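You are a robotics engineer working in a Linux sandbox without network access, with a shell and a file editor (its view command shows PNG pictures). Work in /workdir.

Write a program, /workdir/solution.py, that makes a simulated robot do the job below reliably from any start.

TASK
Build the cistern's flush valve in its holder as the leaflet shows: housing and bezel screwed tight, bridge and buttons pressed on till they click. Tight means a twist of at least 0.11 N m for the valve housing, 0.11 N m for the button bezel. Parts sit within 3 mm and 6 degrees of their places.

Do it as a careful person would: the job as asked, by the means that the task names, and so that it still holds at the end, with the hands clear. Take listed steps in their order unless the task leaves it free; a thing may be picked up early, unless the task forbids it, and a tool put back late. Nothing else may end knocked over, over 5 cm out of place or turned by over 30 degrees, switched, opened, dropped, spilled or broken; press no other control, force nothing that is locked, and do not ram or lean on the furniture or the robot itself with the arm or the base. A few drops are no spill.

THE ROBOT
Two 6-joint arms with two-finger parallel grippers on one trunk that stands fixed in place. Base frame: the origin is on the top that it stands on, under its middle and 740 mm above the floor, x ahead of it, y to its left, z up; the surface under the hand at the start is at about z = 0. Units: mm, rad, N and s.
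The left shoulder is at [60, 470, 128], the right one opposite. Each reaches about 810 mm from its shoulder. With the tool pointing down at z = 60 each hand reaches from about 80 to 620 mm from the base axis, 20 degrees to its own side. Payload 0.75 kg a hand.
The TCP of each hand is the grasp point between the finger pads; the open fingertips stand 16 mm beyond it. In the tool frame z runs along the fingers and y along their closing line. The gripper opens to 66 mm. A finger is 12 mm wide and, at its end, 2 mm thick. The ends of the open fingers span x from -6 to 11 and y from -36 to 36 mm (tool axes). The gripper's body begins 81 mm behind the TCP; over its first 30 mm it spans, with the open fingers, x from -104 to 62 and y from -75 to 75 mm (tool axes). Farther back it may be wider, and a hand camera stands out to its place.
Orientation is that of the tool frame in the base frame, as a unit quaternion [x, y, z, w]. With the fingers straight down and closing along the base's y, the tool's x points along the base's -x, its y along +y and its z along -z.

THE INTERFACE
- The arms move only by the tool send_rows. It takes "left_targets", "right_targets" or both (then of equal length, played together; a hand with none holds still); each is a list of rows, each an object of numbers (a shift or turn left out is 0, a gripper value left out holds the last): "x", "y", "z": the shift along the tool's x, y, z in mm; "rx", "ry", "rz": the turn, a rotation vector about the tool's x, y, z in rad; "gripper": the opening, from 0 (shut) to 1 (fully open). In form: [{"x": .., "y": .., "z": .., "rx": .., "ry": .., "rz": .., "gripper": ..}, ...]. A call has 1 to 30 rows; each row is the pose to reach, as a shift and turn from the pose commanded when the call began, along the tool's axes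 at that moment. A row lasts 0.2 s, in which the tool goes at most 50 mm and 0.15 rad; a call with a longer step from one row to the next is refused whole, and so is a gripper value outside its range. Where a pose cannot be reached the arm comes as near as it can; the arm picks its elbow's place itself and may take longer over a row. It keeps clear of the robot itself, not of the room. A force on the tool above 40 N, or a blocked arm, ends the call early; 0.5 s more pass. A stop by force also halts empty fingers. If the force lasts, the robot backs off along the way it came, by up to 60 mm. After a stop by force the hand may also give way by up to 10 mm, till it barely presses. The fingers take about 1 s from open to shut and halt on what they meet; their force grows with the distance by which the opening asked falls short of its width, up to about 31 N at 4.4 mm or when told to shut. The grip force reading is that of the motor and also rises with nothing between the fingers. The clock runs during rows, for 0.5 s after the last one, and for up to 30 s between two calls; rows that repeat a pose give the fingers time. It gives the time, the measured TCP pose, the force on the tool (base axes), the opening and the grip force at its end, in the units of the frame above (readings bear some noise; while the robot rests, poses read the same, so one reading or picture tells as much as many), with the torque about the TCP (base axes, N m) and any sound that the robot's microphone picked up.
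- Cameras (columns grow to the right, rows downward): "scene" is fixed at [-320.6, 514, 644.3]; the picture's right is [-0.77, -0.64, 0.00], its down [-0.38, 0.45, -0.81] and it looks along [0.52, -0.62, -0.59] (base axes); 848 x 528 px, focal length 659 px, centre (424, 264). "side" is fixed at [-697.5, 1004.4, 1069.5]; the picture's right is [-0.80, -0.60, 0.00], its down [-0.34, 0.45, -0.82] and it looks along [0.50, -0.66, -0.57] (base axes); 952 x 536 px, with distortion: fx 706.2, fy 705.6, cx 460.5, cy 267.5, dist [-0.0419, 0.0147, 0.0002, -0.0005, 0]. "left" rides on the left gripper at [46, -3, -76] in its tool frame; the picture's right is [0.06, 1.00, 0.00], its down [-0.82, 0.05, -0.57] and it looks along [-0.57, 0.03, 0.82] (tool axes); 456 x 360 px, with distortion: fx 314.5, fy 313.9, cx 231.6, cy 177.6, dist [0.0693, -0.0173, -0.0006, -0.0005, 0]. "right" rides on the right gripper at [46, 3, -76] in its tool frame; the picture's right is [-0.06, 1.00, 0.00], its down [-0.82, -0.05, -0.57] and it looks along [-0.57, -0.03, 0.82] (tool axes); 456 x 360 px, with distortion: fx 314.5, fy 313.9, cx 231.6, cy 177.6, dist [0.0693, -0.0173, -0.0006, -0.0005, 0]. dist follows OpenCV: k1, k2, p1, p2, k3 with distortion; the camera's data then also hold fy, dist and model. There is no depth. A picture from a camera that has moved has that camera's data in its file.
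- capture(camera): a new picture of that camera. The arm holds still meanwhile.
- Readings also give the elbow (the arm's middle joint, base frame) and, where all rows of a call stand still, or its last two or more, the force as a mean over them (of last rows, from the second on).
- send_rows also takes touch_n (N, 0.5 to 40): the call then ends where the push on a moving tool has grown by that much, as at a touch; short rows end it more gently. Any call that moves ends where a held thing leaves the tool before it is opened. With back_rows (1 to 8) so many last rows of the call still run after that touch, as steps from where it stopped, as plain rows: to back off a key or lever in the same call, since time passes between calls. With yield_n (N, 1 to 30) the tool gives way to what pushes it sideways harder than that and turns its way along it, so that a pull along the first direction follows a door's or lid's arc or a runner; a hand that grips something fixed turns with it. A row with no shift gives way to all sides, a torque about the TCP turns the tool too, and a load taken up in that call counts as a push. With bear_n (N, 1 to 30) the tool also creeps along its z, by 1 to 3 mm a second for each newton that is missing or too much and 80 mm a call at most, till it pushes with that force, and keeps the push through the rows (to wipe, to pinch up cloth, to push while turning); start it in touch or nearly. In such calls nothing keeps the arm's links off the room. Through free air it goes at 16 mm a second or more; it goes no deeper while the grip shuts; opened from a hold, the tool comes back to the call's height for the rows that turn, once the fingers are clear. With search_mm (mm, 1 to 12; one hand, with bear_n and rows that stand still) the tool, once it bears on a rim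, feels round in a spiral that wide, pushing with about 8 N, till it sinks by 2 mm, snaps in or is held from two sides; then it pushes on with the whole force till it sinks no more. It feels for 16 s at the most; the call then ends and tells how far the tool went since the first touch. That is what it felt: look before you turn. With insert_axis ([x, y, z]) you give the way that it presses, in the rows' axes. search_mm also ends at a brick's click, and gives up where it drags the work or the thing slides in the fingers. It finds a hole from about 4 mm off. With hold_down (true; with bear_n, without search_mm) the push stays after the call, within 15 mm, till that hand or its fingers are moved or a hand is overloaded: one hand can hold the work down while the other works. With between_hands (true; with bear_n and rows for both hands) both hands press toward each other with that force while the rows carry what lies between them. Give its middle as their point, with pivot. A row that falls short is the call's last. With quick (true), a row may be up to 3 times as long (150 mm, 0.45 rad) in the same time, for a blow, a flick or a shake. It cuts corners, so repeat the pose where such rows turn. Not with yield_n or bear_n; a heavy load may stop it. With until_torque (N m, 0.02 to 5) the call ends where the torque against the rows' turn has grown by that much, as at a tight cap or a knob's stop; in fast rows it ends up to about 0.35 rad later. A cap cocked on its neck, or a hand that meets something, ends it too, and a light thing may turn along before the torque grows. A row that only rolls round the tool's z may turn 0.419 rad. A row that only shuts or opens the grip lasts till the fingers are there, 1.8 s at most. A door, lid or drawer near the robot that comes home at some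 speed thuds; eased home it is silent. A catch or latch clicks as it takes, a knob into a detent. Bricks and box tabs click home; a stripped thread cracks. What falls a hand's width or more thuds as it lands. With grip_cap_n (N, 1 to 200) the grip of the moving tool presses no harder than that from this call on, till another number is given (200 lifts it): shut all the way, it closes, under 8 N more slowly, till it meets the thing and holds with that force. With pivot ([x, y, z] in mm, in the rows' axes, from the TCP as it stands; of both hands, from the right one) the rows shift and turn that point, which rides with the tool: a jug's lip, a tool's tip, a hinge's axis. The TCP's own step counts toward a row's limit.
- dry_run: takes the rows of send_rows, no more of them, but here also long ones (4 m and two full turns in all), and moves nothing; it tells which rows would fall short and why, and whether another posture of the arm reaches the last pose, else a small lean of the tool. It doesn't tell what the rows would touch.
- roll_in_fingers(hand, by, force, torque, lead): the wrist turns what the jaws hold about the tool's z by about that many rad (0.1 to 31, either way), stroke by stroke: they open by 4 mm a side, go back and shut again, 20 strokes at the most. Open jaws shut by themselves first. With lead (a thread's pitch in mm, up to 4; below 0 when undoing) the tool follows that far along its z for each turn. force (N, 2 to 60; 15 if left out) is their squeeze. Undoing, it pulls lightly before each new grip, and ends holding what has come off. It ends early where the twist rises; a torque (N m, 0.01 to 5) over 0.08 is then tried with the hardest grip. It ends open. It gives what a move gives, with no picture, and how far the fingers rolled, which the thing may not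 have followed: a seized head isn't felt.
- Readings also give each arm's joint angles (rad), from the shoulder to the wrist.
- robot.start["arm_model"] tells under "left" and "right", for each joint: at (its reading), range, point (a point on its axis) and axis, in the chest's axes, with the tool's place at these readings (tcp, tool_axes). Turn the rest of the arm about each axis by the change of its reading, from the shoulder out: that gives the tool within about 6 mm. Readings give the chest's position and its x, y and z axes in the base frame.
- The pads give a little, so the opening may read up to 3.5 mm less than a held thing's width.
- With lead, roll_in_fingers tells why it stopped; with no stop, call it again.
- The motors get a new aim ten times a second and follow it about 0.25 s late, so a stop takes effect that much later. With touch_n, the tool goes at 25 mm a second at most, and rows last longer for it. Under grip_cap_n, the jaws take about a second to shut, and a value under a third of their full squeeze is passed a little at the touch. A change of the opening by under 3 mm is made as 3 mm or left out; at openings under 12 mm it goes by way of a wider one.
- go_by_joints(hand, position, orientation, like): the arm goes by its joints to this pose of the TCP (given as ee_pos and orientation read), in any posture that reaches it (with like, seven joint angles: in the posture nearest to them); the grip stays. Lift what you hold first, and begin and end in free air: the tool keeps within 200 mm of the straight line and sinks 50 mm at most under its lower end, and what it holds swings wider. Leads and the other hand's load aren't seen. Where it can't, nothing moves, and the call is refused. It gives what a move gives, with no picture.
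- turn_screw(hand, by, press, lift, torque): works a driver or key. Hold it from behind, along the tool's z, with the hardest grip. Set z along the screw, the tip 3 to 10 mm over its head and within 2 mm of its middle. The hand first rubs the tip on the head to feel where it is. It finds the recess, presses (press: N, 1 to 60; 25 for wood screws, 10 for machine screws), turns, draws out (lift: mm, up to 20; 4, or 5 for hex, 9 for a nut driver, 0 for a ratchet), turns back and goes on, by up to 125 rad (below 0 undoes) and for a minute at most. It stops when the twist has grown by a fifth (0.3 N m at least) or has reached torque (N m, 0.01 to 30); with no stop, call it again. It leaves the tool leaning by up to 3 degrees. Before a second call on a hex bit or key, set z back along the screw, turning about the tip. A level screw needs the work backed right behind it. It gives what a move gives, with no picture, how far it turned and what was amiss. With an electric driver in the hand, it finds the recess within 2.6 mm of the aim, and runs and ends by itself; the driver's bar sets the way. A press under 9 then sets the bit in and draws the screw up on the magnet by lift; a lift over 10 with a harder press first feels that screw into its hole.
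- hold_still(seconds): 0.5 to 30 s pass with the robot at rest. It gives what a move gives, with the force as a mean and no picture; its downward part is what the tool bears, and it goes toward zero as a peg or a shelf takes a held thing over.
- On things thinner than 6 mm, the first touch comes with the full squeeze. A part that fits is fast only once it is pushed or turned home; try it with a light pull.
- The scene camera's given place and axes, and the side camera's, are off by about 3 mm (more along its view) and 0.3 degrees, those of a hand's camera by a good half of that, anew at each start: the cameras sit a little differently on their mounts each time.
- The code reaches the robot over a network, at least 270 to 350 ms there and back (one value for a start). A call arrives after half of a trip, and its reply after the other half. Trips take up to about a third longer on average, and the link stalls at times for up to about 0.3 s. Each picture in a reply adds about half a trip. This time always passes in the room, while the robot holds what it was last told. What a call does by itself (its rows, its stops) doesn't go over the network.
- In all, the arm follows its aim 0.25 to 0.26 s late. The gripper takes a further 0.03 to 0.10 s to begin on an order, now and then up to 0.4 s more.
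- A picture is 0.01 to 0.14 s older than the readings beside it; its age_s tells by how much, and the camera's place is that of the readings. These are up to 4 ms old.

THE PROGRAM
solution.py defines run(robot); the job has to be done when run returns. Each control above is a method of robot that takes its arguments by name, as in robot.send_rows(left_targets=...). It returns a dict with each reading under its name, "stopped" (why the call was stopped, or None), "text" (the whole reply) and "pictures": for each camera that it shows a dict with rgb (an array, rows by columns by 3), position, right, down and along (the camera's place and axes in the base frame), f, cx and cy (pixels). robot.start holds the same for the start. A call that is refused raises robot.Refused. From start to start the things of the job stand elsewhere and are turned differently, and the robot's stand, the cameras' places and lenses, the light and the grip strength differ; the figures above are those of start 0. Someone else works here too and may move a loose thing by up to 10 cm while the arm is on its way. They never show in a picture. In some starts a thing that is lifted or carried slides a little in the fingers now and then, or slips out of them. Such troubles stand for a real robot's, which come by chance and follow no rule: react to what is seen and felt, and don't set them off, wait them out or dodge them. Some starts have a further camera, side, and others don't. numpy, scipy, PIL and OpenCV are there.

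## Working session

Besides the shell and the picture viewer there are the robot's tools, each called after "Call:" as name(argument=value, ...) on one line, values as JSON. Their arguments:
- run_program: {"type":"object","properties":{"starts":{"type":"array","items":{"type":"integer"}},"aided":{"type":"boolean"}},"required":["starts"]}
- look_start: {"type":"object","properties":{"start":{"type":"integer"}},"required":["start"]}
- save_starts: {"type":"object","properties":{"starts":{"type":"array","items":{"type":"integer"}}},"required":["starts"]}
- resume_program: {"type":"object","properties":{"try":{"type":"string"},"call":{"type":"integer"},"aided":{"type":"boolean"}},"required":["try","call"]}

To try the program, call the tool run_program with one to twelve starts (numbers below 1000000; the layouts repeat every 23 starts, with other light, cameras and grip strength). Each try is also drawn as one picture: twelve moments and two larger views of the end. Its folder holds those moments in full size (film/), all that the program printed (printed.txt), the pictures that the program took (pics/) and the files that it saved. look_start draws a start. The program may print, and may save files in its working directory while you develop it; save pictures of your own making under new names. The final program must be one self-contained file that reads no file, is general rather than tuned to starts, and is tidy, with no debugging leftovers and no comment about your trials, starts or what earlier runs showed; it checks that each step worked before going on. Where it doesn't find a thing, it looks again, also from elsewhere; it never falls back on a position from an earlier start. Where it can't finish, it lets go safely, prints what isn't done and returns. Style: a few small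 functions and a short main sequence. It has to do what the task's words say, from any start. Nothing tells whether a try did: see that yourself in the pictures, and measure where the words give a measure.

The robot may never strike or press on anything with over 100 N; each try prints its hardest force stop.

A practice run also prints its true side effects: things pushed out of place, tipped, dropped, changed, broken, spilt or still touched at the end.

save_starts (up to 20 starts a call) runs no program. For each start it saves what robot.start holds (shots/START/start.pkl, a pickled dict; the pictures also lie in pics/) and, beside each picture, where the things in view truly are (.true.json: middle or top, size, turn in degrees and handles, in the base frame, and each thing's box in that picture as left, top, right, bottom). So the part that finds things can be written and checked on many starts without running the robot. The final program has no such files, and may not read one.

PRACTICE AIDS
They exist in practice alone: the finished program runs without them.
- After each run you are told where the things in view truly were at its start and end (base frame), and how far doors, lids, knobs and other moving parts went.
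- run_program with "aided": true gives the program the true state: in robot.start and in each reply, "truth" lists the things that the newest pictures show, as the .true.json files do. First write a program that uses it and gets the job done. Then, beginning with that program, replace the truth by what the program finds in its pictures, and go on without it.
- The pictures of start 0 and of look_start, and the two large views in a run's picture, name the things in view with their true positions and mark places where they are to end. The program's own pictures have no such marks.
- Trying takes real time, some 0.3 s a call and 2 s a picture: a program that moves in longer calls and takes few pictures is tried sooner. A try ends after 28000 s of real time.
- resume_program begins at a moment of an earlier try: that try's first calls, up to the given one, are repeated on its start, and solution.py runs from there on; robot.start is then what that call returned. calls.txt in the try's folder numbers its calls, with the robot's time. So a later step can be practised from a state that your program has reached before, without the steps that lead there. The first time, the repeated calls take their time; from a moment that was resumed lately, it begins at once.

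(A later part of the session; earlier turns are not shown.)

Call:
run_program(starts=[122,159,86,185,198,194,187,204], aided=true)

```text
start 122: the program ran to its end; ended at 2237 s after 1746 calls; force stops 6, the hardest at 40 N; side effects: none; picture: runs/039_start122/film.png
truly, at the start (base frame, mm): rubber seal middle [61.0, 111.0, 9.0], turned -87.0 degrees; valve piston middle [26.0, 204.0, 44.0], turned -63.0 degrees; overflow tube middle [170.0, -242.0, 63.0], turned -90.0 degrees; float middle [165.0, 188.0, 18.0], turned -124.0 degrees; stop collar middle [239.0, 278.0, 7.0], turned -109.0 degrees; push rod middle [170.0, -152.0, 30.0], turned -90.0 degrees; push rod middle [170.0, -192.0, 30.0], turned -90.0 degrees; valve housing middle [29.0, 318.0, 55.0], turned -60.0 degrees; valve bridge middle [-17.0, -131.0, 17.0], turned -84.0 degrees; button bezel middle [282.0, -285.0, 22.0], turned -98.0 degrees; large flush button middle [71.0, -307.0, 11.0], turned -49.0 degrees; small flush button middle [180.0, -378.0, 11.0], turned -87.0 degrees; leaflet middle [380.0, 4.0, 133.0], turned -102.0 degrees; valve outlet middle [130.0, -6.0, 81.0], turned -90.0 degrees
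truly, at the end (base frame, mm): rubber seal middle [130.0, 1.0, 47.0], turned -79.0 degrees; valve piston middle [130.0, 1.0, 100.0], turned -47.0 degrees; overflow tube middle [132.0, -53.0, 93.0], turned -58.0 degrees; float middle [129.0, 53.0, 96.0], turned -139.0 degrees; stop collar middle [129.0, 53.0, 121.0], turned -123.0 degrees; push rod middle [131.0, -9.0, 174.0], turned -77.0 degrees; push rod middle [129.0, 12.0, 174.0], turned -77.0 degrees; valve housing middle [130.0, 1.0, 93.0], turned -24.0 degrees; valve bridge middle [130.0, -3.0, 157.0], turned -88.0 degrees; button bezel middle [130.0, 1.0, 184.0], turned -12.0 degrees; large flush button middle [67.0, -135.0, 11.0], turned -91.0 degrees; small flush button middle [131.0, 12.0, 207.0], turned -102.0 degrees; valve outlet middle [130.0, -4.0, 81.0], turned -88.0 degrees; leaflet middle [380.0, 4.0, 133.0], turned -102.0 degrees

start 159: the program ran to its end; ended at 1389 s after 1145 calls; force stops 0; side effects: none; picture: runs/039_start159/film.png
truly, at the start (base frame, mm): rubber seal middle [88.0, 199.0, 9.0], turned -113.0 degrees; valve piston middle [-26.0, 121.0, 44.0], turned -102.0 degrees; overflow tube middle [170.0, -192.0, 63.0], turned -90.0 degrees; float middle [156.0, 187.0, 18.0], turned -87.0 degrees; stop collar middle [26.0, 333.0, 7.0], turned -112.0 degrees; push rod middle [170.0, -102.0, 30.0], turned -90.0 degrees; push rod middle [170.0, -142.0, 30.0], turned -90.0 degrees; valve housing middle [88.0, 317.0, 55.0], turned -97.0 degrees; valve bridge middle [69.0, -133.0, 17.0], turned -94.0 degrees; button bezel middle [139.0, -295.0, 22.0], turned -97.0 degrees; large flush button middle [-35.0, -176.0, 11.0], turned -51.0 degrees; small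 flush button middle [-30.0, -339.0, 11.0], turned -117.0 degrees; leaflet middle [374.0, -22.0, 133.0], turned -80.0 degrees; valve outlet middle [130.0, 44.0, 81.0], turned -90.0 degrees
truly, at the end (base frame, mm): rubber seal middle [131.0, 50.0, 47.0], turned -86.0 degrees; valve piston middle [131.0, 50.0, 100.0], turned -29.0 degrees; overflow tube middle [129.0, -4.0, 93.0], turned -64.0 degrees; float middle [134.0, 102.0, 96.0], turned -120.0 degrees; stop collar middle [134.0, 101.0, 121.0], turned -106.0 degrees; push rod middle [130.0, 40.0, 174.0], turned -68.0 degrees; push rod middle [132.0, 60.0, 174.0], turned -81.0 degrees; valve housing middle [131.0, 50.0, 93.0], turned -79.0 degrees; valve bridge middle [131.0, 45.0, 157.0], turned -93.0 degrees; button bezel middle [131.0, 50.0, 184.0], turned -69.0 degrees; large flush button middle [131.0, 41.0, 207.0], turned -94.0 degrees; small flush button middle [132.0, 62.0, 207.0], turned -94.0 degrees; valve outlet middle [131.0, 44.0, 81.0], turned -93.0 degrees; leaflet middle [374.0, -22.0, 133.0], turned -80.0 degrees

start 86: the program ran to its end; ended at 1336 s after 982 calls; force stops 0; side effects: none; picture: runs/039_start86/film.png
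truly, at the start (base frame, mm): rubber seal middle [142.0, 172.0, 9.0], turned -80.0 degrees; valve piston middle [64.0, 118.0, 44.0], turned -67.0 degrees; overflow tube middle [170.0, -242.0, 63.0], turned -90.0 degrees; float middle [52.0, 276.0, 18.0], turned -55.0 degrees; stop collar middle [180.0, 297.0, 7.0], turned -62.0 degrees; push rod middle [170.0, -152.0, 30.0], turned -90.0 degrees; push rod middle [170.0, -192.0, 30.0], turned -90.0 degrees; valve housing middle [-27.0, 268.0, 55.0], turned -62.0 degrees; valve bridge middle [-15.0, -172.0, 17.0], turned -74.0 degrees; button bezel middle [238.0, -367.0, 22.0], turned -89.0 degrees; large flush button middle [-41.0, -275.0, 11.0], turned -80.0 degrees; small flush button middle [82.0, -333.0, 11.0], turned -117.0 degrees; leaflet middle [444.0, 90.0, 133.0], turned -89.0 degrees; valve outlet middle [130.0, -5.0, 81.0], turned -90.0 degrees
truly, at the end (base frame, mm): rubber seal middle [131.0, 0.0, 47.0], turned -74.0 degrees; valve piston middle [131.0, 0.0, 100.0], turned -69.0 degrees; overflow tube middle [130.0, -53.0, 93.0], turned -63.0 degrees; float middle [133.0, 51.0, 96.0], turned -59.0 degrees; stop collar middle [133.0, 51.0, 121.0], turned -112.0 degrees; push rod middle [132.0, 10.0, 174.0], turned -81.0 degrees; push rod middle [131.0, -10.0, 174.0], turned -59.0 degrees; valve housing middle [131.0, 0.0, 93.0], turned -20.0 degrees; valve bridge middle [131.0, -5.0, 157.0], turned -93.0 degrees; button bezel middle [131.0, 0.0, 184.0], turned -25.0 degrees; large flush button middle [131.0, -9.0, 207.0], turned -94.0 degrees; small flush button middle [132.0, 12.0, 207.0], turned -95.0 degrees; leaflet middle [444.0, 90.0, 133.0], turned -89.0 degrees; valve outlet middle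 [131.0, -6.0, 81.0], turned -92.0 degrees

start 185: the program ran to its end; ended at 1173 s after 727 calls; force stops 0; side effects: none; picture: runs/039_start185/film.png
truly, at the start (base frame, mm): rubber seal middle [233.0, 150.0, 9.0], turned -77.0 degrees; valve piston middle [30.0, 156.0, 44.0], turned -74.0 degrees; overflow tube middle [170.0, -242.0, 63.0], turned -90.0 degrees; float middle [130.0, 194.0, 18.0], turned -121.0 degrees; stop collar middle [147.0, 324.0, 7.0], turned -56.0 degrees; push rod middle [170.0, -152.0, 30.0], turned -90.0 degrees; push rod middle [170.0, -192.0, 30.0], turned -90.0 degrees; valve housing middle [17.0, 285.0, 55.0], turned -76.0 degrees; valve bridge middle [36.0, -161.0, 17.0], turned -72.0 degrees; button bezel middle [134.0, -332.0, 22.0], turned -101.0 degrees; large flush button middle [-20.0, -277.0, 11.0], turned -113.0 degrees; small flush button middle [90.0, -267.0, 11.0], turned -69.0 degrees; leaflet middle [393.0, -124.0, 133.0], turned -102.0 degrees; valve outlet middle [130.0, -5.0, 81.0], turned -90.0 degrees
truly, at the end (base frame, mm): rubber seal middle [131.0, 0.0, 47.0], turned -68.0 degrees; valve piston middle [131.0, -1.0, 100.0], turned -62.0 degrees; overflow tube middle [128.0, -54.0, 93.0], turned -64.0 degrees; float middle [133.0, 51.0, 96.0], turned -139.0 degrees; stop collar middle [133.0, 51.0, 121.0], turned -73.0 degrees; push rod middle [131.0, 9.0, 174.0], turned -82.0 degrees; push rod middle [130.0, -11.0, 174.0], turned -82.0 degrees; valve housing middle [131.0, -1.0, 93.0], turned -47.0 degrees; valve bridge middle [130.0, -5.0, 157.0], turned -94.0 degrees; button bezel middle [131.0, -1.0, 184.0], turned -80.0 degrees; large flush button middle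 [130.0, -10.0, 207.0], turned -93.0 degrees; small flush button middle [131.0, 11.0, 207.0], turned -92.0 degrees; leaflet middle [393.0, -124.0, 133.0], turned -102.0 degrees; valve outlet middle [130.0, -6.0, 81.0], turned -93.0 degrees

start 198: the program ran to its end; ended at 1218 s after 729 calls; force stops 1, the hardest at 40 N; side effects: none; picture: runs/039_start198/film.png
truly, at the start (base frame, mm): rubber seal middle [143.0, 100.0, 9.0], turned -66.0 degrees; valve piston middle [-13.0, 90.0, 44.0], turned -65.0 degrees; overflow tube middle [170.0, -292.0, 63.0], turned -90.0 degrees; float middle [227.0, 128.0, 18.0], turned -101.0 degrees; stop collar middle [242.0, 269.0, 7.0], turned -81.0 degrees; push rod middle [170.0, -202.0, 30.0], turned -90.0 degrees; push rod middle [170.0, -242.0, 30.0], turned -90.0 degrees; valve housing middle [75.0, 198.0, 55.0], turned -119.0 degrees; valve bridge middle [28.0, -175.0, 17.0], turned -97.0 degrees; button bezel middle [229.0, -371.0, 22.0], turned -66.0 degrees; large flush button middle [-15.0, -286.0, 11.0], turned -106.0 degrees; small flush button middle [78.0, -309.0, 11.0], turned -91.0 degrees
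truly, at the end (base frame, mm): rubber seal middle [131.0, -50.0, 47.0], turned -79.0 degrees; valve piston middle [131.0, -51.0, 100.0], turned 75.0 degrees; overflow tube middle [127.0, -105.0, 93.0], turned -63.0 degrees; float middle [133.0, 1.0, 96.0], turned -119.0 degrees; stop collar middle [133.0, 1.0, 121.0], turned -97.0 degrees; push rod middle [130.0, -60.0, 174.0], turned -82.0 degrees; push rod middle [131.0, -41.0, 174.0], turned -82.0 degrees; valve housing middle [131.0, -51.0, 93.0], turned -140.0 degrees; valve bridge middle [130.0, -55.0, 157.0], turned -93.0 degrees; button bezel middle [131.0, -51.0, 184.0], turned -6.0 degrees; large flush button middle [130.0, -60.0, 207.0], turned -93.0 degrees; small flush button middle [131.0, -39.0, 207.0], turned -92.0 degrees; valve outlet middle [130.0, -56.0, 81.0], turned -93.0 degrees

start 194: the program ran to its end; ended at 1451 s after 1156 calls; force stops 0; side effects: none; picture: runs/039_start194/film.png
truly, at the start (base frame, mm): rubber seal middle [217.0, -239.0, 9.0], turned 96.0 degrees; valve piston middle [297.0, -185.0, 44.0], turned 88.0 degrees; overflow tube middle [130.0, 142.0, 63.0], turned 90.0 degrees; float middle [132.0, -269.0, 18.0], turned 120.0 degrees; stop collar middle [192.0, -372.0, 7.0], turned 67.0 degrees; push rod middle [130.0, 52.0, 30.0], turned 90.0 degrees; push rod middle [130.0, 92.0, 30.0], turned 90.0 degrees; valve housing middle [267.0, -392.0, 55.0], turned 112.0 degrees; valve bridge middle [302.0, 100.0, 17.0], turned 89.0 degrees; button bezel middle [34.0, 259.0, 22.0], turned 72.0 degrees; large flush button middle [177.0, 228.0, 11.0], turned 92.0 degrees; small flush button middle [252.0, 193.0, 11.0], turned 100.0 degrees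; valve outlet middle [170.0, -94.0, 81.0], turned 90.0 degrees
truly, at the end (base frame, mm): rubber seal middle [169.0, -100.0, 47.0], turned 92.0 degrees; valve piston middle [168.0, -100.0, 100.0], turned 113.0 degrees; overflow tube middle [172.0, -46.0, 93.0], turned 72.0 degrees; float middle [166.0, -151.0, 96.0], turned 130.0 degrees; stop collar middle [166.0, -151.0, 121.0], turned 109.0 degrees; push rod middle [168.0, -110.0, 174.0], turned 99.0 degrees; push rod middle [170.0, -90.0, 174.0], turned 84.0 degrees; valve housing middle [169.0, -100.0, 93.0], turned 170.0 degrees; valve bridge middle [169.0, -95.0, 157.0], turned 86.0 degrees; button bezel middle [169.0, -100.0, 184.0], turned 102.0 degrees; large flush button middle [169.0, -91.0, 207.0], turned 87.0 degrees; small flush button middle [168.0, -112.0, 207.0], turned 87.0 degrees; valve outlet middle [169.0, -94.0, 81.0], turned 86.0 degrees

start 187: the program ran to its end; ended at 1142 s after 738 calls; force stops 0; side effects: none; picture: runs/039_start187/film.png
truly, at the start (base frame, mm): rubber seal middle [20.0, -114.0, 9.0], turned 116.0 degrees; valve piston middle [196.0, -139.0, 44.0], turned 86.0 degrees; overflow tube middle [130.0, 242.0, 63.0], turned 90.0 degrees; float middle [135.0, -258.0, 18.0], turned 62.0 degrees; stop collar middle [221.0, -371.0, 7.0], turned 57.0 degrees; push rod middle [130.0, 152.0, 30.0], turned 90.0 degrees; push rod middle [130.0, 192.0, 30.0], turned 90.0 degrees; valve housing middle [266.0, -284.0, 55.0], turned 123.0 degrees; valve bridge middle [315.0, 175.0, 17.0], turned 106.0 degrees; button bezel middle [54.0, 318.0, 22.0], turned 121.0 degrees; large flush button middle [209.0, 181.0, 11.0], turned 134.0 degrees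; small flush button middle [251.0, 361.0, 11.0], turned 46.0 degrees; valve outlet middle [170.0, 6.0, 81.0], turned 90.0 degrees
truly, at the end (base frame, mm): rubber seal middle [169.0, 0.0, 47.0], turned 123.0 degrees; valve piston middle [169.0, 0.0, 100.0], turned 82.0 degrees; overflow tube middle [173.0, 55.0, 93.0], turned 71.0 degrees; float middle [166.0, -51.0, 96.0], turned 61.0 degrees; stop collar middle [165.0, -51.0, 121.0], turned 104.0 degrees; push rod middle [170.0, 10.0, 174.0], turned 99.0 degrees; push rod middle [168.0, -10.0, 174.0], turned 85.0 degrees; valve housing middle [169.0, 0.0, 93.0], turned 180.0 degrees; valve bridge middle [169.0, 5.0, 157.0], turned 86.0 degrees; button bezel middle [169.0, 0.0, 184.0], turned 137.0 degrees; large flush button middle [169.0, 10.0, 207.0], turned 86.0 degrees; small flush button middle [168.0, -12.0, 207.0], turned 87.0 degrees; valve outlet middle [169.0, 6.0, 81.0], turned 86.0 degrees

start 204: the program ran to its end; ended at 1184 s after 731 calls; force stops 0; side effects: none; picture: runs/039_start204/film.png
truly, at the start (base frame, mm): rubber seal middle [171.0, 60.0, 9.0], turned -115.0 degrees; valve piston middle [52.0, 96.0, 44.0], turned -101.0 degrees; overflow tube middle [170.0, -292.0, 63.0], turned -90.0 degrees; float middle [123.0, 157.0, 18.0], turned -104.0 degrees; stop collar middle [110.0, 318.0, 7.0], turned -98.0 degrees; push rod middle [170.0, -202.0, 30.0], turned -90.0 degrees; push rod middle [170.0, -242.0, 30.0], turned -90.0 degrees; valve housing middle [23.0, 262.0, 55.0], turned -111.0 degrees; valve bridge middle [9.0, -145.0, 17.0], turned -69.0 degrees; button bezel middle [227.0, -413.0, 22.0], turned -101.0 degrees; large flush button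 middle [89.0, -266.0, 11.0], turned -99.0 degrees; small flush button middle [83.0, -315.0, 11.0], turned -121.0 degrees; leaflet middle [400.0, -1.0, 133.0], turned -72.0 degrees; valve outlet middle [130.0, -56.0, 81.0], turned -90.0 degrees
truly, at the end (base frame, mm): rubber seal middle [131.0, -49.0, 47.0], turned -87.0 degrees; valve piston middle [131.0, -50.0, 100.0], turned -89.0 degrees; overflow tube middle [128.0, -104.0, 93.0], turned -63.0 degrees; float middle [133.0, 2.0, 96.0], turned -114.0 degrees; stop collar middle [133.0, 2.0, 121.0], turned -114.0 degrees; push rod middle [130.0, -59.0, 174.0], turned -58.0 degrees; push rod middle [131.0, -40.0, 174.0], turned -81.0 degrees; valve housing middle [131.0, -50.0, 93.0], turned -93.0 degrees; valve bridge middle [131.0, -54.0, 157.0], turned -92.0 degrees; button bezel middle [131.0, -50.0, 184.0], turned -38.0 degrees; large flush button middle [130.0, -59.0, 207.0], turned -94.0 degrees; small flush button middle [131.0, -38.0, 207.0], turned -94.0 degrees; valve outlet middle [130.0, -55.0, 81.0], turned -93.0 degrees
```

```bash
cd /workdir/dev; cat src/g_steps.py; ls; cat sm.sh seg.sh
```

```text
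# ---------------------------------------------------------------- the steps and their grips

HOVER, THREAD, STROKE, TIGHT, TOUCH = 18, 6, 100 * DEG, .17, 6
PUSH = {'screw': 6, 'click': 9, 'loose': 13, 'snug': 30}


@dataclasses.dataclass
class Step:
    """A part is held across `width` with the fingertips at the height `tips`. It goes to `x` on the
    outlet, meets its guide with its foot at the height `entry` and comes to rest at `seat`."""
    name: str
    width: float
    tips: float
    x: float
    entry: float
    seat: float
    joint: str = 'loose'
    pressed: tuple = None                    # where the fingertips press it: x, z and their opening
    middle: float = 0                        # where along its x it is held
    turns: tuple = tuple(range(0, 360, 15))  # how the hand may be turned on it, in degrees
    flat: tuple = None                       # the width and middle of a grip on a button's flat side
    berth: float = 0                         # how far along x it keeps from its neighbour on the way down
    skew: float = 0                          # how far the closing fingers turn it, in degrees
    shift: float = 0                         # where along its y it is held
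    squeeze: float = FULL_GRIP               # the most that the fingers may squeeze it with
    spot: np.ndarray = None                  # a place on the table to go to instead of the outlet

    @property
    def opening(self):
        return min(self.width + (18 if self.spot is None else 14) + .35 * abs(self.skew), OPEN)

    def hold(self, turn, tilt, skew=0):
        """The tool's pose on the part."""
        grip = pose(self.middle * (1 - abs(skew) / 70), self.shift, self.tips + 4, rz=turn * DEG)
        return pose(rz=skew * DEG) @ grip @ pose(ry=np.pi - tilt * DEG) @ inv(PADS)

    def goal(self, world, z=0):
        """The part's pose so high above its seat."""
        base = world.things['outlet'].place if self.spot is None else self.spot
        return base @ pose(self.x, 0, self.seat + z)

    def hover(self, world):
        """The part's pose before it is lowered."""
        return self.goal(world, self.entry - self.seat + HOVER) @ pose(self.berth)

    def stopover(self, spot, **grip):
        """A move of the part to a place on the table."""
        return dataclasses.replace(self, x=0, entry=0, seat=0, joint='loose', spot=spot, **grip)

    def grips(self):
        """The grips that will do for a stopover."""
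        yield {}
        if self.flat:
            yield dict(middle=2 * self.middle)
            for shift, skew in itertools.product((0, 8, -8), (0, 18, -18, 35, -35)):
                yield dict(width=self.flat[0], middle=self.flat[1], turns=(90, 270), skew=skew, shift=shift)


STEPS = [Step('seal', 17.6, 7, 0, 78, 38.3, 'snug', (0, 3.1, 26), squeeze=12),
         Step('piston', 15, 69, 0, 78, 56.5),
         Step('housing', 58.2, 93, 0, 144, 44.3, 'screw'),
         Step('tube', 24.5, 92, 54, 57, 38),
         Step('float', 31.4, 20, -52, 159, 78),
         Step('collar', 19.4, 4, -52, 159, 114.3),
         Step('bridge', 49.7, 14, 0, 159, 140.3, 'click', (0, 11.6, 55)),
         Step('first rod', 12.9, 32, -10, 174, 152.3),
         Step('second rod', 12.9, 32, 10, 174, 152.3),
         Step('bezel', 55, 30, 0, 197, 168.3, 'screw'),
         Step('small button', 40.8, 14, 0, 206, 196.3, 'click', (-10, 21.1, 22), -5, (0, 180), (17.3, -12)),
         Step('large button', 41.6, 14.5, 0, 206, 196.3, 'click', (10, 21.5, 22), 6, (0, 180), (23.4, 9), 3)]


def best_hold(arm, gap, holds, places, width, need, shunned=()):
    """The hold on a part at these places that gives the hand room and leaves its wrist straightest, and its cost."""
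    best, width = (np.inf, None), min(width, OPEN)
    level = [(abs(arm.solve(places[0] @ hold)[5]), hold) for hold in holds if abs((places[0] @ hold)[2, 1]) < .15]
    for cost, hold in sorted(level, key=lambda each: each[0]):
        tools = [place @ hold for place in places]
        if cost < best[0] and all(map(arm.reaches, tools)):
            failures = sum(norm(twist(inv(T) @ tools[0]) / np.repeat([30, .6], 3)) < 1 for T in shunned)
            room = min(20 if failures < 2 else 10 / failures, *(gap(T, width, None) for T in tools))
            cost += 20 / room - 1 if room >= need else np.inf
            if cost < best[0] and arm.may_descend(tools[0], width, 2 * need - 6):
                best = cost, hold
    return best


def choose_grip(world, moves, start, need):
    """The best way to take a part at `start` with this much room, for the first of these moves that it suits:
    its cost, the move, the arm, and the tool's pose on the part when taking and when setting it."""
    step, best = moves[0], None
    thing, least = world.things[step.name], np.inf
    gap = room_for(world, world.arms[0], [thing], False, start[:2, 3])
    most = 12 if step.joint == 'click' else 16 if step.spot is None else 32
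    for tilt, arm in itertools.product(sorted(range(-most, most + 1, 4), key=abs), world.arms):
        reaching = abs(tilt) / 5 + norm((start - arm.shoulder)[:2, 3]) / 150
        for turns in [] if reaching > least else [step.turns] if thing.round else zip(step.turns):
            first, taking = best_hold(arm, gap, [step.hold(turn, tilt, step.skew) for turn in turns],
                                      [start, pose(z=45) @ start], step.opening, need, thing.shunned)
            for move in moves if reaching + first < least else []:
                second, setting = best_hold(arm, gap, [step.hold(turn, tilt) for turn in turns],
                                            [move.goal(world), move.hover(world)], step.width + 8,
                                            1.5 if step.spot is None else 20)
                if reaching + first + second < least:
                    least = reaching + first + second
                    best = least, move, arm, taking, setting
                    break
    return best


def free_spots(world, thing):
    """Places on the table for a part, near the holder and on the part's side of it."""
    outlet = world.things['outlet'].place
    taken = np.vstack([world.fixed] + [carry(each.place, each.skin) for each in world.known() if each is not thing])
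    spots = [xy for xy in itertools.product(range(-10, 240, 40), range(-320, 321, 40))
             if norm(taken - [*xy, 0]).min() > 35 + norm(thing.skin[:, :2]).max()]
    spots.sort(key=lambda xy: norm(np.subtract(xy, [150, np.clip(thing.place[1, 3], -80, 80)])))
    turns = [0] if thing.round else [0, 60, -60]
    return [pose(*xy, rz=twist(outlet)[5] + turn * DEG) for xy in spots[:12] for turn in turns]


def plan(world, step):
    """The next move of a part and its grip: to its place, or to a spot from where a hand can take it there."""
    thing = world.things[step.name]

    @functools.cache
    def spots():
        onward = [(choose_grip(world, [step], spot, 20), spot) for spot in free_spots(world, thing)]
        return [spot for _, spot in sorted((each for each in onward if each[0]), key=lambda each: each[0][0])]

    def choices():
        yield [step]
        for grip in step.grips():
            yield [step.stopover(spot, **grip) for spot in spots()]
    for need in (6, 4, 1.5):
        for moves in choices():
            if grip := moves and choose_grip(world, moves, thing.place, need):
                return grip[1:]
    raise Trouble(f'no hand can get at the {step.name}')


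# ---------------------------------------------------------------- taking and setting

def creep(arm, goal, point, end, pace=7, push=TOUCH, until=lambda left: False):
    """Lowers the tool towards goal() till it is `end` above it, steering a point of the tool onto
    the goal's vertical. What it meets it presses with up to `push`; gives the height that is left."""
    halts = [arm.halts] * 2
    for _ in range(40):
        T, G = arm.tool.place @ pose(*point), goal() @ pose(*point)
        left = T[2, 3] - G[2, 3]
        if left < end + 1 or arm.push > push or norm(arm.aside) > 9 or until(left) or arm.halts > halts[0] + 7:
            break
        way, rise = twist(inv(T) @ pose(z=left) @ G), 1.5 if halts[-1] > halts[-2] else -min(pace, left - end)
        if arm.push > TOUCH and left < 4:
            arm.bear(min(arm.push + pace, push + 3), np.clip((G - T)[:2, 3], -2.5, 2.5))
        else:
            arm.line(pose(z=rise) @ T @ pose(*way * .7) @ pose(*-point))
        halts.append(arm.halts)
    return left


def steady(arm, goal, point, within=1.2):
    """Corrects the tool sideways till a point of it is this near the goal's vertical."""
    height = carry(arm.tool.place, point)[2]
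    for _ in range(6):
        T, G = arm.tool.place @ pose(*point), goal() @ pose(*point)
        way = twist(inv(T) @ pose(z=max(height, T[2, 3]) - G[2, 3]) @ G)
        if norm((T - G)[:2, 3]) < within and norm(way[3:]) < 1.2 * within * DEG or arm.push > 7 or norm(arm.aside) > 4:
            return
        arm.line(T @ pose(*way * .7) @ pose(*-point))


def grasp(world, arm, thing, step, taking):
    """Shuts the fingers on a part, which centres it between them."""
    arm.grip(0, step.squeeze)
    if not -5 < arm.width - step.width < 4 + abs(step.skew) / 2:
        raise Trouble(f'the fingers have missed the {thing.name}')
    if thing.name in RACKED and not thing.parent and thing.place[2, 3] > 4:
        world.fixed = np.vstack([world.fixed, carry(thing.place, skin([ring(33, -8, 0), ring(9, 0, 15)], 12))])
    x, _, z, _, pitch, yaw = twist(inv(arm.tool.place @ PADS) @ thing.place @ taking @ PADS)
    lever = adjoint(thing.hold @ PADS)
    thing.play = lever @ spread(1.5, .3, 1.5, .5, 2, .1 if thing.round else 2) @ lever.T
    thing.put(PADS @ pose(x, 0, z, 0, pitch, 0 if thing.round else yaw) @ inv(thing.hold @ PADS), thing.play, arm.tool)
    thing.state, thing.width, thing.shunned, arm.load = 'held', step.width, [], thing


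def confirm(world, arm, thing, seen_at, may_be_hidden=True):
    """Looks whether a part still is where it was seen."""
    world.look(arm)
    if not (may_be_hidden if thing.score is None else thing.score > MISSED):
        thing.state = 'lost'
    change = twist(inv(seen_at) @ thing.place)
    if thing.state == 'lost' or norm(change[:3]) > 15 or norm(change[3:]) > 15 * DEG:
        raise Trouble(f'the {thing.name} is not where it was')


def take(world, arm, step, taking):
    """Comes down over a part, making sure on the way that it is still there, and grips it."""
    thing, seen_at = world.things[step.name], world.things[step.name].place
    arm.halts = 0
    thing.shunned.append(seen_at @ taking)

    def goal():
        T = thing.place @ taking
        return pose(*arm.outward(T) * min(1.2 * arm.halts, 9)) @ T
    clear = carry(seen_at, thing.skin)[:, 2].max() - carry(goal(), TIPS)[2]
    watch(world, world.other(arm), step.entry, seen_at)
    travel(world, arm, pose(z=clear + 30) @ goal(), OPEN)
    confirm(world, arm, thing, seen_at, may_be_hidden=False)
    arm.grip(step.opening)
    for height in clear + 8, 0:
        left = creep(arm, goal, TIPS, height, 11)
        if left > height + 5:
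            raise Trouble(f'the fingers do not get down to the {thing.name}')
        confirm(world, arm, thing, seen_at)
        if height:
            steady(arm, goal, TIPS)
    if left < -2:
        arm.line(goal())
    grasp(world, arm, thing, step, taking)


def look_at_load(world, arm, cameras):
    """Finds anew how the part sits in the fingers, as it may have slid."""
    for wide in (1, 12):
        arm.load.loosen(wide * arm.load.play)
        if world.sees(arm.load, cameras):
            return


def bring(world, arm, step):
    """Lifts the held part and carries it over its place."""
    hover = step.hover(world)
    x, y, z = (hover - arm.load.place)[:3, 3]
    arm.line(pose(z=z if np.hypot(x, y) < 10 else 45) @ arm.tool.place, step=8)
    look_at_load(world, arm, [arm])
    travel(world, arm, hover @ inv(arm.load.T))
    if step.spot is None:
        watch(world, world.other(arm), step.entry)


def lower(world, arm, step):
    """Lines the held part up with its place and lowers it till it is home."""
    thing, depth, arm.clicked = arm.load, step.entry - step.seat, False

    def goal():
        return step.goal(world) @ pose(berth) @ inv(thing.T)

    def ends(left):
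        if step.joint == 'snug':
            return left < 4 and arm.push > 23
        caught = left > depth - 2.5 and arm.push > 7
        return caught or arm.clicked and step.joint == 'click' or left < 1.5 and arm.push > 3 and step.joint == 'loose'
    for _ in range(4):
        for height, berth in ((10, step.berth), (5, 0)):
            look_at_load(world, arm, [arm, world.other(arm)])
            creep(arm, goal, thing.T[:3, 3], depth + height, 6)
        steady(arm, goal, thing.T[:3, 3], 1)
        left = creep(arm, goal, thing.T[:3, 3], -4, 7, PUSH[step.joint], ends)
        if left < {'click': 6, 'snug': depth - 8}.get(step.joint, 2.5):
            return
        arm.ease()
        arm.line(pose(z=2 if step.joint == 'snug' else 8) @ arm.tool.place)  # a snug part would lift the outlet
    raise Trouble(f'the {thing.name} does not go into its place')


def leave(world, arm, step):
    """Notes that the part is out of the fingers and should be in its place."""
    thing, outlet = arm.load, world.things['outlet']
    doubt = thing.spread(1, 2.5, 1.5, 2)
    if step.spot is None:
        thing.put(pose(step.x, 0, max(step.seat, thing.place[2, 3] * (step.joint == 'snug'))), doubt, outlet)
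        outlet.loosen(outlet.spread(.4, .1, .2, 2))
    else:
        thing.put(step.spot, thing.spread(3, .5, .3, 5))
    thing.state, arm.load = 'set' if thing.parent else 'loose', None


def let_go(world, arm, step):
    arm.ease()
    leave(world, arm, step)
    arm.grip(arm.width + 13)
    withdraw(arm, world.things[step.name])


def withdraw(arm, thing):
    """Raises the fingertips clear of a part."""
    rise = carry(thing.place, thing.skin)[:, 2].max() + 22 - carry(arm.tool.place, TIPS)[2]
    arm.line(pose(z=max(rise, 5)) @ arm.tool.place, step=8)


def check(world, step, low, high, degrees=6):
    """Makes sure by eye that a part stands on its place, within these heights over its seat; gives its height."""
    thing = world.things[step.name]
    if not world.sees(thing, world.arms):
        thing.loosen(thing.spread(3, 8, 4, 5))
        if not world.sees(thing, world.arms):
            thing.state = 'set' if thing.fast else 'lost'
            raise Trouble(f'the {thing.name} is not seen in its place')
    middle, slack = pose(*thing.middle), np.sqrt(world.belief.between(thing.parent, thing)[1][2, 2])
    x, y, z, *turn = twist(inv(step.goal(world) @ middle) @ thing.place @ middle)
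    askew = norm(np.array(turn[:2] if thing.round else turn)) > degrees * DEG
    if np.hypot(x, y) > 3 or askew or not low - slack < z < high + slack:
        thing.state = 'set' if thing.fast else 'loose'
        raise Trouble(f'the {thing.name} does not sit in its place')
    return z


# ---------------------------------------------------------------- screwing and pressing

def stroke(arm, idling):
    """Turns the gripped part, in small steps once it resists; tells whether it has got tight."""
    idle = np.clip(np.median(idling), .03, .1)
    twists = [arm.roll(STROKE, until_torque=.08)]
    felt = arm.reply['stopped']
    idling += [] if felt else twists
    while len(twists) < 14 and (max(twists[-2:]) > idle + .06 or felt and len(twists) < 7):
        twists.append(arm.roll(3 * DEG))
        if min(twists[-2:]) > idle + TIGHT:
            return True
    return False


def screw(world, step):
    """Screws a part down stroke by stroke, the fingers beside the float's rod. The hand bears
    down a little, which keeps the outlet between the holder's pegs."""
    thing, idling = world.things[step.name], [.04]

    def grip(turn, z=0):
        sunk = np.clip(thing.T[2, 3] - step.seat, -THREAD, 0)
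        return step.goal(world, sunk + z + step.tips + TIP) @ pose(rz=turn + STROKE / 2) @ pose(ry=np.pi)
    arm, turn = min(itertools.product(world.arms, (0, np.pi)), key=lambda choice: (
        not choice[0].reaches(grip(choice[1], 22)), norm((choice[0].tool.place - thing.place)[:2, 3]),
        abs(choice[0].solve(grip(choice[1]))[5] + STROKE / 2)))
    watch(world, world.other(arm), step.entry)
    travel(world, arm, grip(turn, 26), OPEN)
    for _ in range(22):
        steady(arm, lambda: grip(turn), TIPS)
        creep(arm, lambda: grip(turn), TIPS, 1, 10)
        arm.grip(0, 25)
        arm.bear(5)
        rolled, tight = arm.joints.read[5], stroke(arm, idling)
        arm.ease()
        arm.grip(OPEN)
        thing.put(pose(z=thing.T[2, 3]), thing.spread(.5, 1.7, .5, 0), thing.parent)
        thing.parent.loosen(thing.parent.spread(.4, .1, .1, 2))
        world.look(world.other(arm))
        if tight:
            return withdraw(arm, thing)
        arm.roll(rolled - arm.joints.read[5], .35)
    raise Trouble(f'the {thing.name} does not get tight')


def press(world, arm, step):
    """Presses a part home with the lower edges of the spread fingertips."""
    thing, (x, z, width) = world.things[step.name], step.pressed
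    edge = carry(PADS, [-np.clip(100 * thing.hold[2, 0], -5, 5), 0, 4])

    def goal():
        return step.goal(world) @ pose(*[x, 0, z] - carry(thing.hold, edge)) @ thing.hold
    arm.grip(width)
    creep(arm, goal, edge, thing.T[2, 3] - step.seat + 10, 10)
    steady(arm, goal, edge)
    creep(arm, goal, edge, -8, 6, 29, lambda _: arm.clicked)
    arm.ease()
    thing.put(thing.T @ pose(z=step.seat - thing.T[2, 3]), thing.spread(1, 3, 1, 3), thing.parent)
    withdraw(arm, thing)
    if step.joint == 'click' and not arm.clicked:
        raise Trouble(f'the {thing.name} has not clicked')


# ---------------------------------------------------------------- the job

def fit(world, step):
    """Does what is left to do of a step, and checks it."""
    thing, outlet = world.things[step.name], world.things['outlet']
    find(world, outlet)
    outlet.state = 'set'
    for arm in world.arms:
        arm.holder_y = outlet.place[1, 3]
    while thing.state != 'set':
        find(world, thing)
        move, arm, taking, thing.hold = plan(world, step)
        take(world, arm, move, taking)
        bring(world, arm, move)
        lower(world, arm, move)
        let_go(world, arm, move)
    arm = min(world.arms, key=lambda arm: norm((arm.tool.place - thing.place)[:2, 3]))
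    if step.joint == 'screw':
        check(world, step, -THREAD - 3, 3)
        thing.fast = True
        screw(world, step)
    elif step.joint == 'click' and not arm.clicked:
        check(world, step, -3, 8, 3.5)
        press(world, arm, step)
    elif step.joint == 'snug' and check(world, step, -3, step.entry - step.seat) > 1.2:
        press(world, arm, step)
    thing.fast, sunk = step.joint != 'loose', THREAD * (step.joint == 'screw')
    check(world, step, -sunk - 3, -sunk + 2.5)


def put_down(world, arm, step):
    """Sets the held part on a free spot of the table."""
    gap = room_for(world, arm)
    for spot, turn in itertools.product(free_spots(world, arm.load), (0, 60, -60, 120, -120, 180)):
        move = step.stopover(spot @ pose(rz=turn * DEG))
        if arm.reaches(T := move.spot @ inv(arm.load.T)) and gap(T, OPEN) > 15:
            bring(world, arm, move)
            lower(world, arm, move)
            return let_go(world, arm, move)
    raise Trouble(f'there is no room to put the {step.name} down')


def recover(world, step):
    """Frees the hands after a mishap."""
    thing = world.things[step.name]
    if thing.state == 'loose':
        thing.loosen(thing.spread(3, .1, .1, 5))
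    for arm in world.arms:
        if arm.has_lost_load():
            T = thing.place
            leave(world, arm, step)
            if norm((T - thing.place)[:2, 3]) > 8:
                thing.put(T, SHAKE)
                thing.state = 'lost'
        arm.ease()
        if not arm.load:
            arm.grip(arm.width + 13)
        arm.line(above(arm, arm.tool.place, arm.tool.place[2, 3] + 30))
        if arm.load and norm((thing.place - step.goal(world))[:2, 3]) < 10:
            bring(world, arm, step)
        if arm.load:
            put_down(world, arm, step)


def attempt(world, step):
    """Tries a step several times; tells whether it is done."""
    for tries in range(7):
        try:
            if tries:
                recover(world, step)
            if tries < 6:
                fit(world, step)
                return True
        except Trouble as trouble:
            print(f'Fitting the {step.name}: {trouble}.')
    return False


def look_round(world):
    """Takes the hands back from the leaflet and looks the table over."""
    for arm in world.arms:
        back = [arm.solve(arm.polar(bearing, *PARKED[1:])) for bearing in (abs(arm.joints.read[0]) / DEG, PARKED[0])]
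        with contextlib.suppress(Trouble):
            arm.follow(joint_path([arm.joints.read, *back]), width=OPEN)
        world.gauge_camera(arm)
    for arm in world.arms:
        with contextlib.suppress(Trouble):
            survey(world, arm)


def stand_clear(world, arm):
    """Sets down what the hand still holds, right where it is, and takes the hand away."""
    if arm.load:
        floor = pose(z=-arm.load.place[2, 3]) @ arm.tool.place
        creep(arm, lambda: floor, TIPS, -3, 11)
        arm.load = None
        arm.grip(OPEN)
    park(world, arm)


def run(robot):
    world = World(robot)
    look_round(world)
    undone = [step.name for step in itertools.dropwhile(lambda step: attempt(world, step), STEPS)]
    for arm in world.arms:
        with contextlib.suppress(Trouble):
            stand_clear(world, arm)
    print(f"Not done: {', '.join(undone)}." if undone else 'The flush valve is built.')
__pycache__
an1.py
an2.py
an3.py
an4.py
ba.py
col.pkl
col.py
common.py
dbg.py
e1.py
e2.py
e3.py
e4.py
e5.py
e6.py
ed.py
f1.py
f1.txt
f2.txt
f3.py
fe.sh
feas.py
final_036.py
fing.py
full.sh
guard.pkl
guard.py
guard2.py
guard3.py
guard4.py
keep.py
kin.py
kp
lg.sh
m.png
m2.png
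masks.pkl
mk.sh
models.py
o1.pkl
o1.txt
o2.pkl
o2.txt
off1.py
off2.py
ov.py
p.out
par.json
part.sh
pick.py
res.sh
sc.sh
sc.txt
seg.sh
sm.sh
sol.py
src
src_027
src_029
src_033
src_034pre
src_035
src_039
src_old
sv
t1.py
t10.py
t11.py
t12.py
t13.py
t14.py
t15.py
t16.py
t17.py
t2.py
t3.py
t4.py
t5.py
t6.py
t7.py
t8.py
t9.py
vis.py
wrap.py
xlib.py
#!/bin/sh
for d in /workdir/runs/$1*; do echo "== $(basename $d) $(grep -E '^> fit' $d/log.txt | sed -E 's/> fit (....)[a-z ]* #([0-9]+).*/\1\2/' | tr '\n' ' ')"; grep -E '^Fitting|^Not |^The flush|Error|real time|stopped in|thud|crack' $d/log.txt | grep -v 'torque' | cut -c1-170 | uniq -c | sed -E 's/ +/ /g'; done
#!/bin/sh
# seg.sh run from to : log between call numbers
awk -v a=$2 -v b=$3 '{ if ($1=="mv"||$1=="look"||$1=="!") n=$2; if (n>=a && n<=b) print }' /workdir/runs/$1/log.txt | grep -v -E '> (creep|steady|travel|watch|plan|find|grasp|survey)|TROUBLE|hardest at .. N.} None' | sed -E 's/ +/ /g; s/\{.grip_cap_n.: 200\}//; s/ (small|large) button / /; s/^ mv ([0-9]+) (.) [0-9]+ (part)?/\1\2 /; s/ w ([0-9]+)\.[0-9]/ w\1/; s/-0 /0 /g;s/ look / L/' | cut -c1-170
```

```bash
cd /workdir/dev; sh sm.sh 039; ls ../runs | tail -20; ls ../runs/039_start122 | head -40
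```

```text
== 039_start122 seal36 pist92 hous121 tube254 floa285 coll326 brid359 firs407 seco438 beze471 smal611 smal908 larg928 larg1266 larg1353 larg1449 larg1545 larg1642 
 1 ! 866 send_rows {} stopped in row 3 (right hand): the force on the tool passed its limit at 40 N (the readings are from after the stop); the commanded pose is now the 
 1 ! 871 send_rows {} stopped in row 3 (right hand): the force on the tool passed its limit at 40 N (the readings are from after the stop); the commanded pose is now the 
 1 ! 876 send_rows {} stopped in row 3 (right hand): the force on the tool passed its limit at 40 N (the readings are from after the stop); the commanded pose is now the 
 1 ! 882 send_rows {} stopped in row 3 (right hand): the force on the tool passed its limit at 40 N (the readings are from after the stop); the commanded pose is now the 
 1 ! 888 send_rows {} stopped in row 3 (right hand): the force on the tool passed its limit at 40 N (the readings are from after the stop); the commanded pose is now the 
 1 ! 893 send_rows {} stopped in row 3 (right hand): the force on the tool passed its limit at 40 N (the readings are from after the stop); the commanded pose is now the 
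 1 Fitting the small button: the small button has not clicked.
 6 Fitting the large button: the large button does not go into its place.
 1 Not done: large button.
 1 real time 4265 cpu 136
== 039_start159 seal36 pist74 hous106 tube223 floa255 coll296 brid352 firs404 seco434 beze468 smal627 larg1094 
 1 The flush valve is built.
 1 real time 2686 cpu 93
== 039_start185 seal36 pist80 hous109 tube232 floa265 coll305 brid349 firs398 seco430 beze461 smal603 larg661 
 1 The flush valve is built.
 1 real time 2420 cpu 88
== 039_start187 seal36 pist74 hous105 tube238 floa271 coll344 brid383 firs431 seco461 beze492 smal631 larg691 
 1 The flush valve is built.
 1 real time 2350 cpu 75
== 039_start194 seal36 pist73 hous103 tube230 floa267 coll318 brid370 firs417 seco450 beze483 smal707 larg920 
 1 The flush valve is built.
 1 real time 2632 cpu 86
== 039_start198 seal36 pist83 hous120 hous130 tube261 floa293 coll332 brid365 firs410 seco448 beze479 smal619 larg668 
 1 ! 68 send_rows {} stopped in row 3 (left hand): the force on the tool passed its limit at 40 N (the readings are from after the stop); the commanded pose is now the me
 1 Fitting the housing: the housing is not where it was.
 1 The flush valve is built.
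 1 real time 2489 cpu 87
== 039_start204 seal36 pist78 hous110 hous127 tube261 floa293 coll332 brid380 firs429 seco460 beze490 smal631 larg679 
 1 Fitting the housing: the housing is not where it was.
 1 The flush valve is built.
 1 real time 2307 cpu 87
== 039_start86 seal36 pist77 hous112 tube234 floa267 coll314 brid357 firs405 seco439 beze468 smal612 larg840 larg896 larg935 
 2 Fitting the large button: the large button does not sit in its place.
 1 The flush valve is built.
 1 real time 2677 cpu 91
036_start176
036_start177
036_start179
036_start182
036_start183
037_start162
038_start106
038_start122
038_start124
038_start162
038_start60
038_start86
039_start122
039_start159
039_start185
039_start187
039_start194
039_start198
039_start204
039_start86
calls.txt
film
film.png
log.txt
moves.pkl
ov
pics
printed.txt
solution.py
start.pkl
state_121.pkl
state_1266.pkl
state_1353.pkl
state_1449.pkl
state_1545.pkl
state_1642.pkl
state_172.pkl
state_254.pkl
state_285.pkl
state_326.pkl
state_359.pkl
state_36.pkl
state_391.pkl
state_407.pkl
state_438.pkl
state_471.pkl
state_505.pkl
state_611.pkl
state_75.pkl
state_854.pkl
state_908.pkl
state_910.pkl
state_92.pkl
state_928.pkl
```

```bash
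cd /workdir/dev; grep -n HEAL ../runs/039_*/log.txt | cut -c1-200 | head -30; grep -n -E '^ *> |TROUBLE' ../runs/039_start122/log.txt | awk -F'#' '{split($2,a," "); if (a[1]>=611 && a[1]<=930) print}' | grep -v -E 'creep|steady|travel|watch' | cut -c1-200
```

```text
../runs/039_start122/log.txt:12:  HEAL 10 l holder 0.39 0.71 [0.0 -5.1 -0.1 0.2 -0.1 -0.1]
../runs/039_start159/log.txt:960:  HEAL 1055 r holder 0.46 0.64 [-0.8 4.1 -0.6 0.2 -0.1 -3.3]
../runs/039_start159/log.txt:971:  HEAL 1061 r holder 0.37 0.49 [1.6 -2.5 0.9 -0.2 0.2 2.7]
../runs/039_start185/log.txt:89:  HEAL 55 r float 0.44 0.59 [1.0 -1.1 -1.2 -0.1 -0.1 0.0]
../runs/039_start187/log.txt:453:  HEAL 311 l outlet 0.35 0.53 [1.5 -0.8 -0.5 0.0 0.0 1.0]
913:> fit small button #611 t=1033
914: > find  #611 t=1033
915: > find  #611 t=1033
916: > plan small button #611 t=1033
922: > take small button #780 t=1100
940:  > grasp small button #791 t=1118
942: > bring small button #792 t=1120
947: > lower small button #795 t=1126
959: > let_go small button #802 t=1134
964: > find  #806 t=1140
965: > plan small button #806 t=1140
968: > take small button #819 t=1142
985:  > grasp small button #829 t=1159
987: > bring small button #830 t=1162
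993: > lower small button #833 t=1170
1012: > let_go small button #847 t=1188
1018: > check small button #852 t=1196
1021: > press small button #854 t=1196
1080:> recover small button #900 t=1265
1089:> fit small button #908 t=1278
1090: > find  #908 t=1278
1091: > check small button #908 t=1278
1094: > press small button #910 t=1278
1115: > check small button #926 t=1305
1118:> fit large button #928 t=1305
1119: > find  #928 t=1305
1120: > find  #928 t=1305
1121: > plan large button #928 t=1305
```

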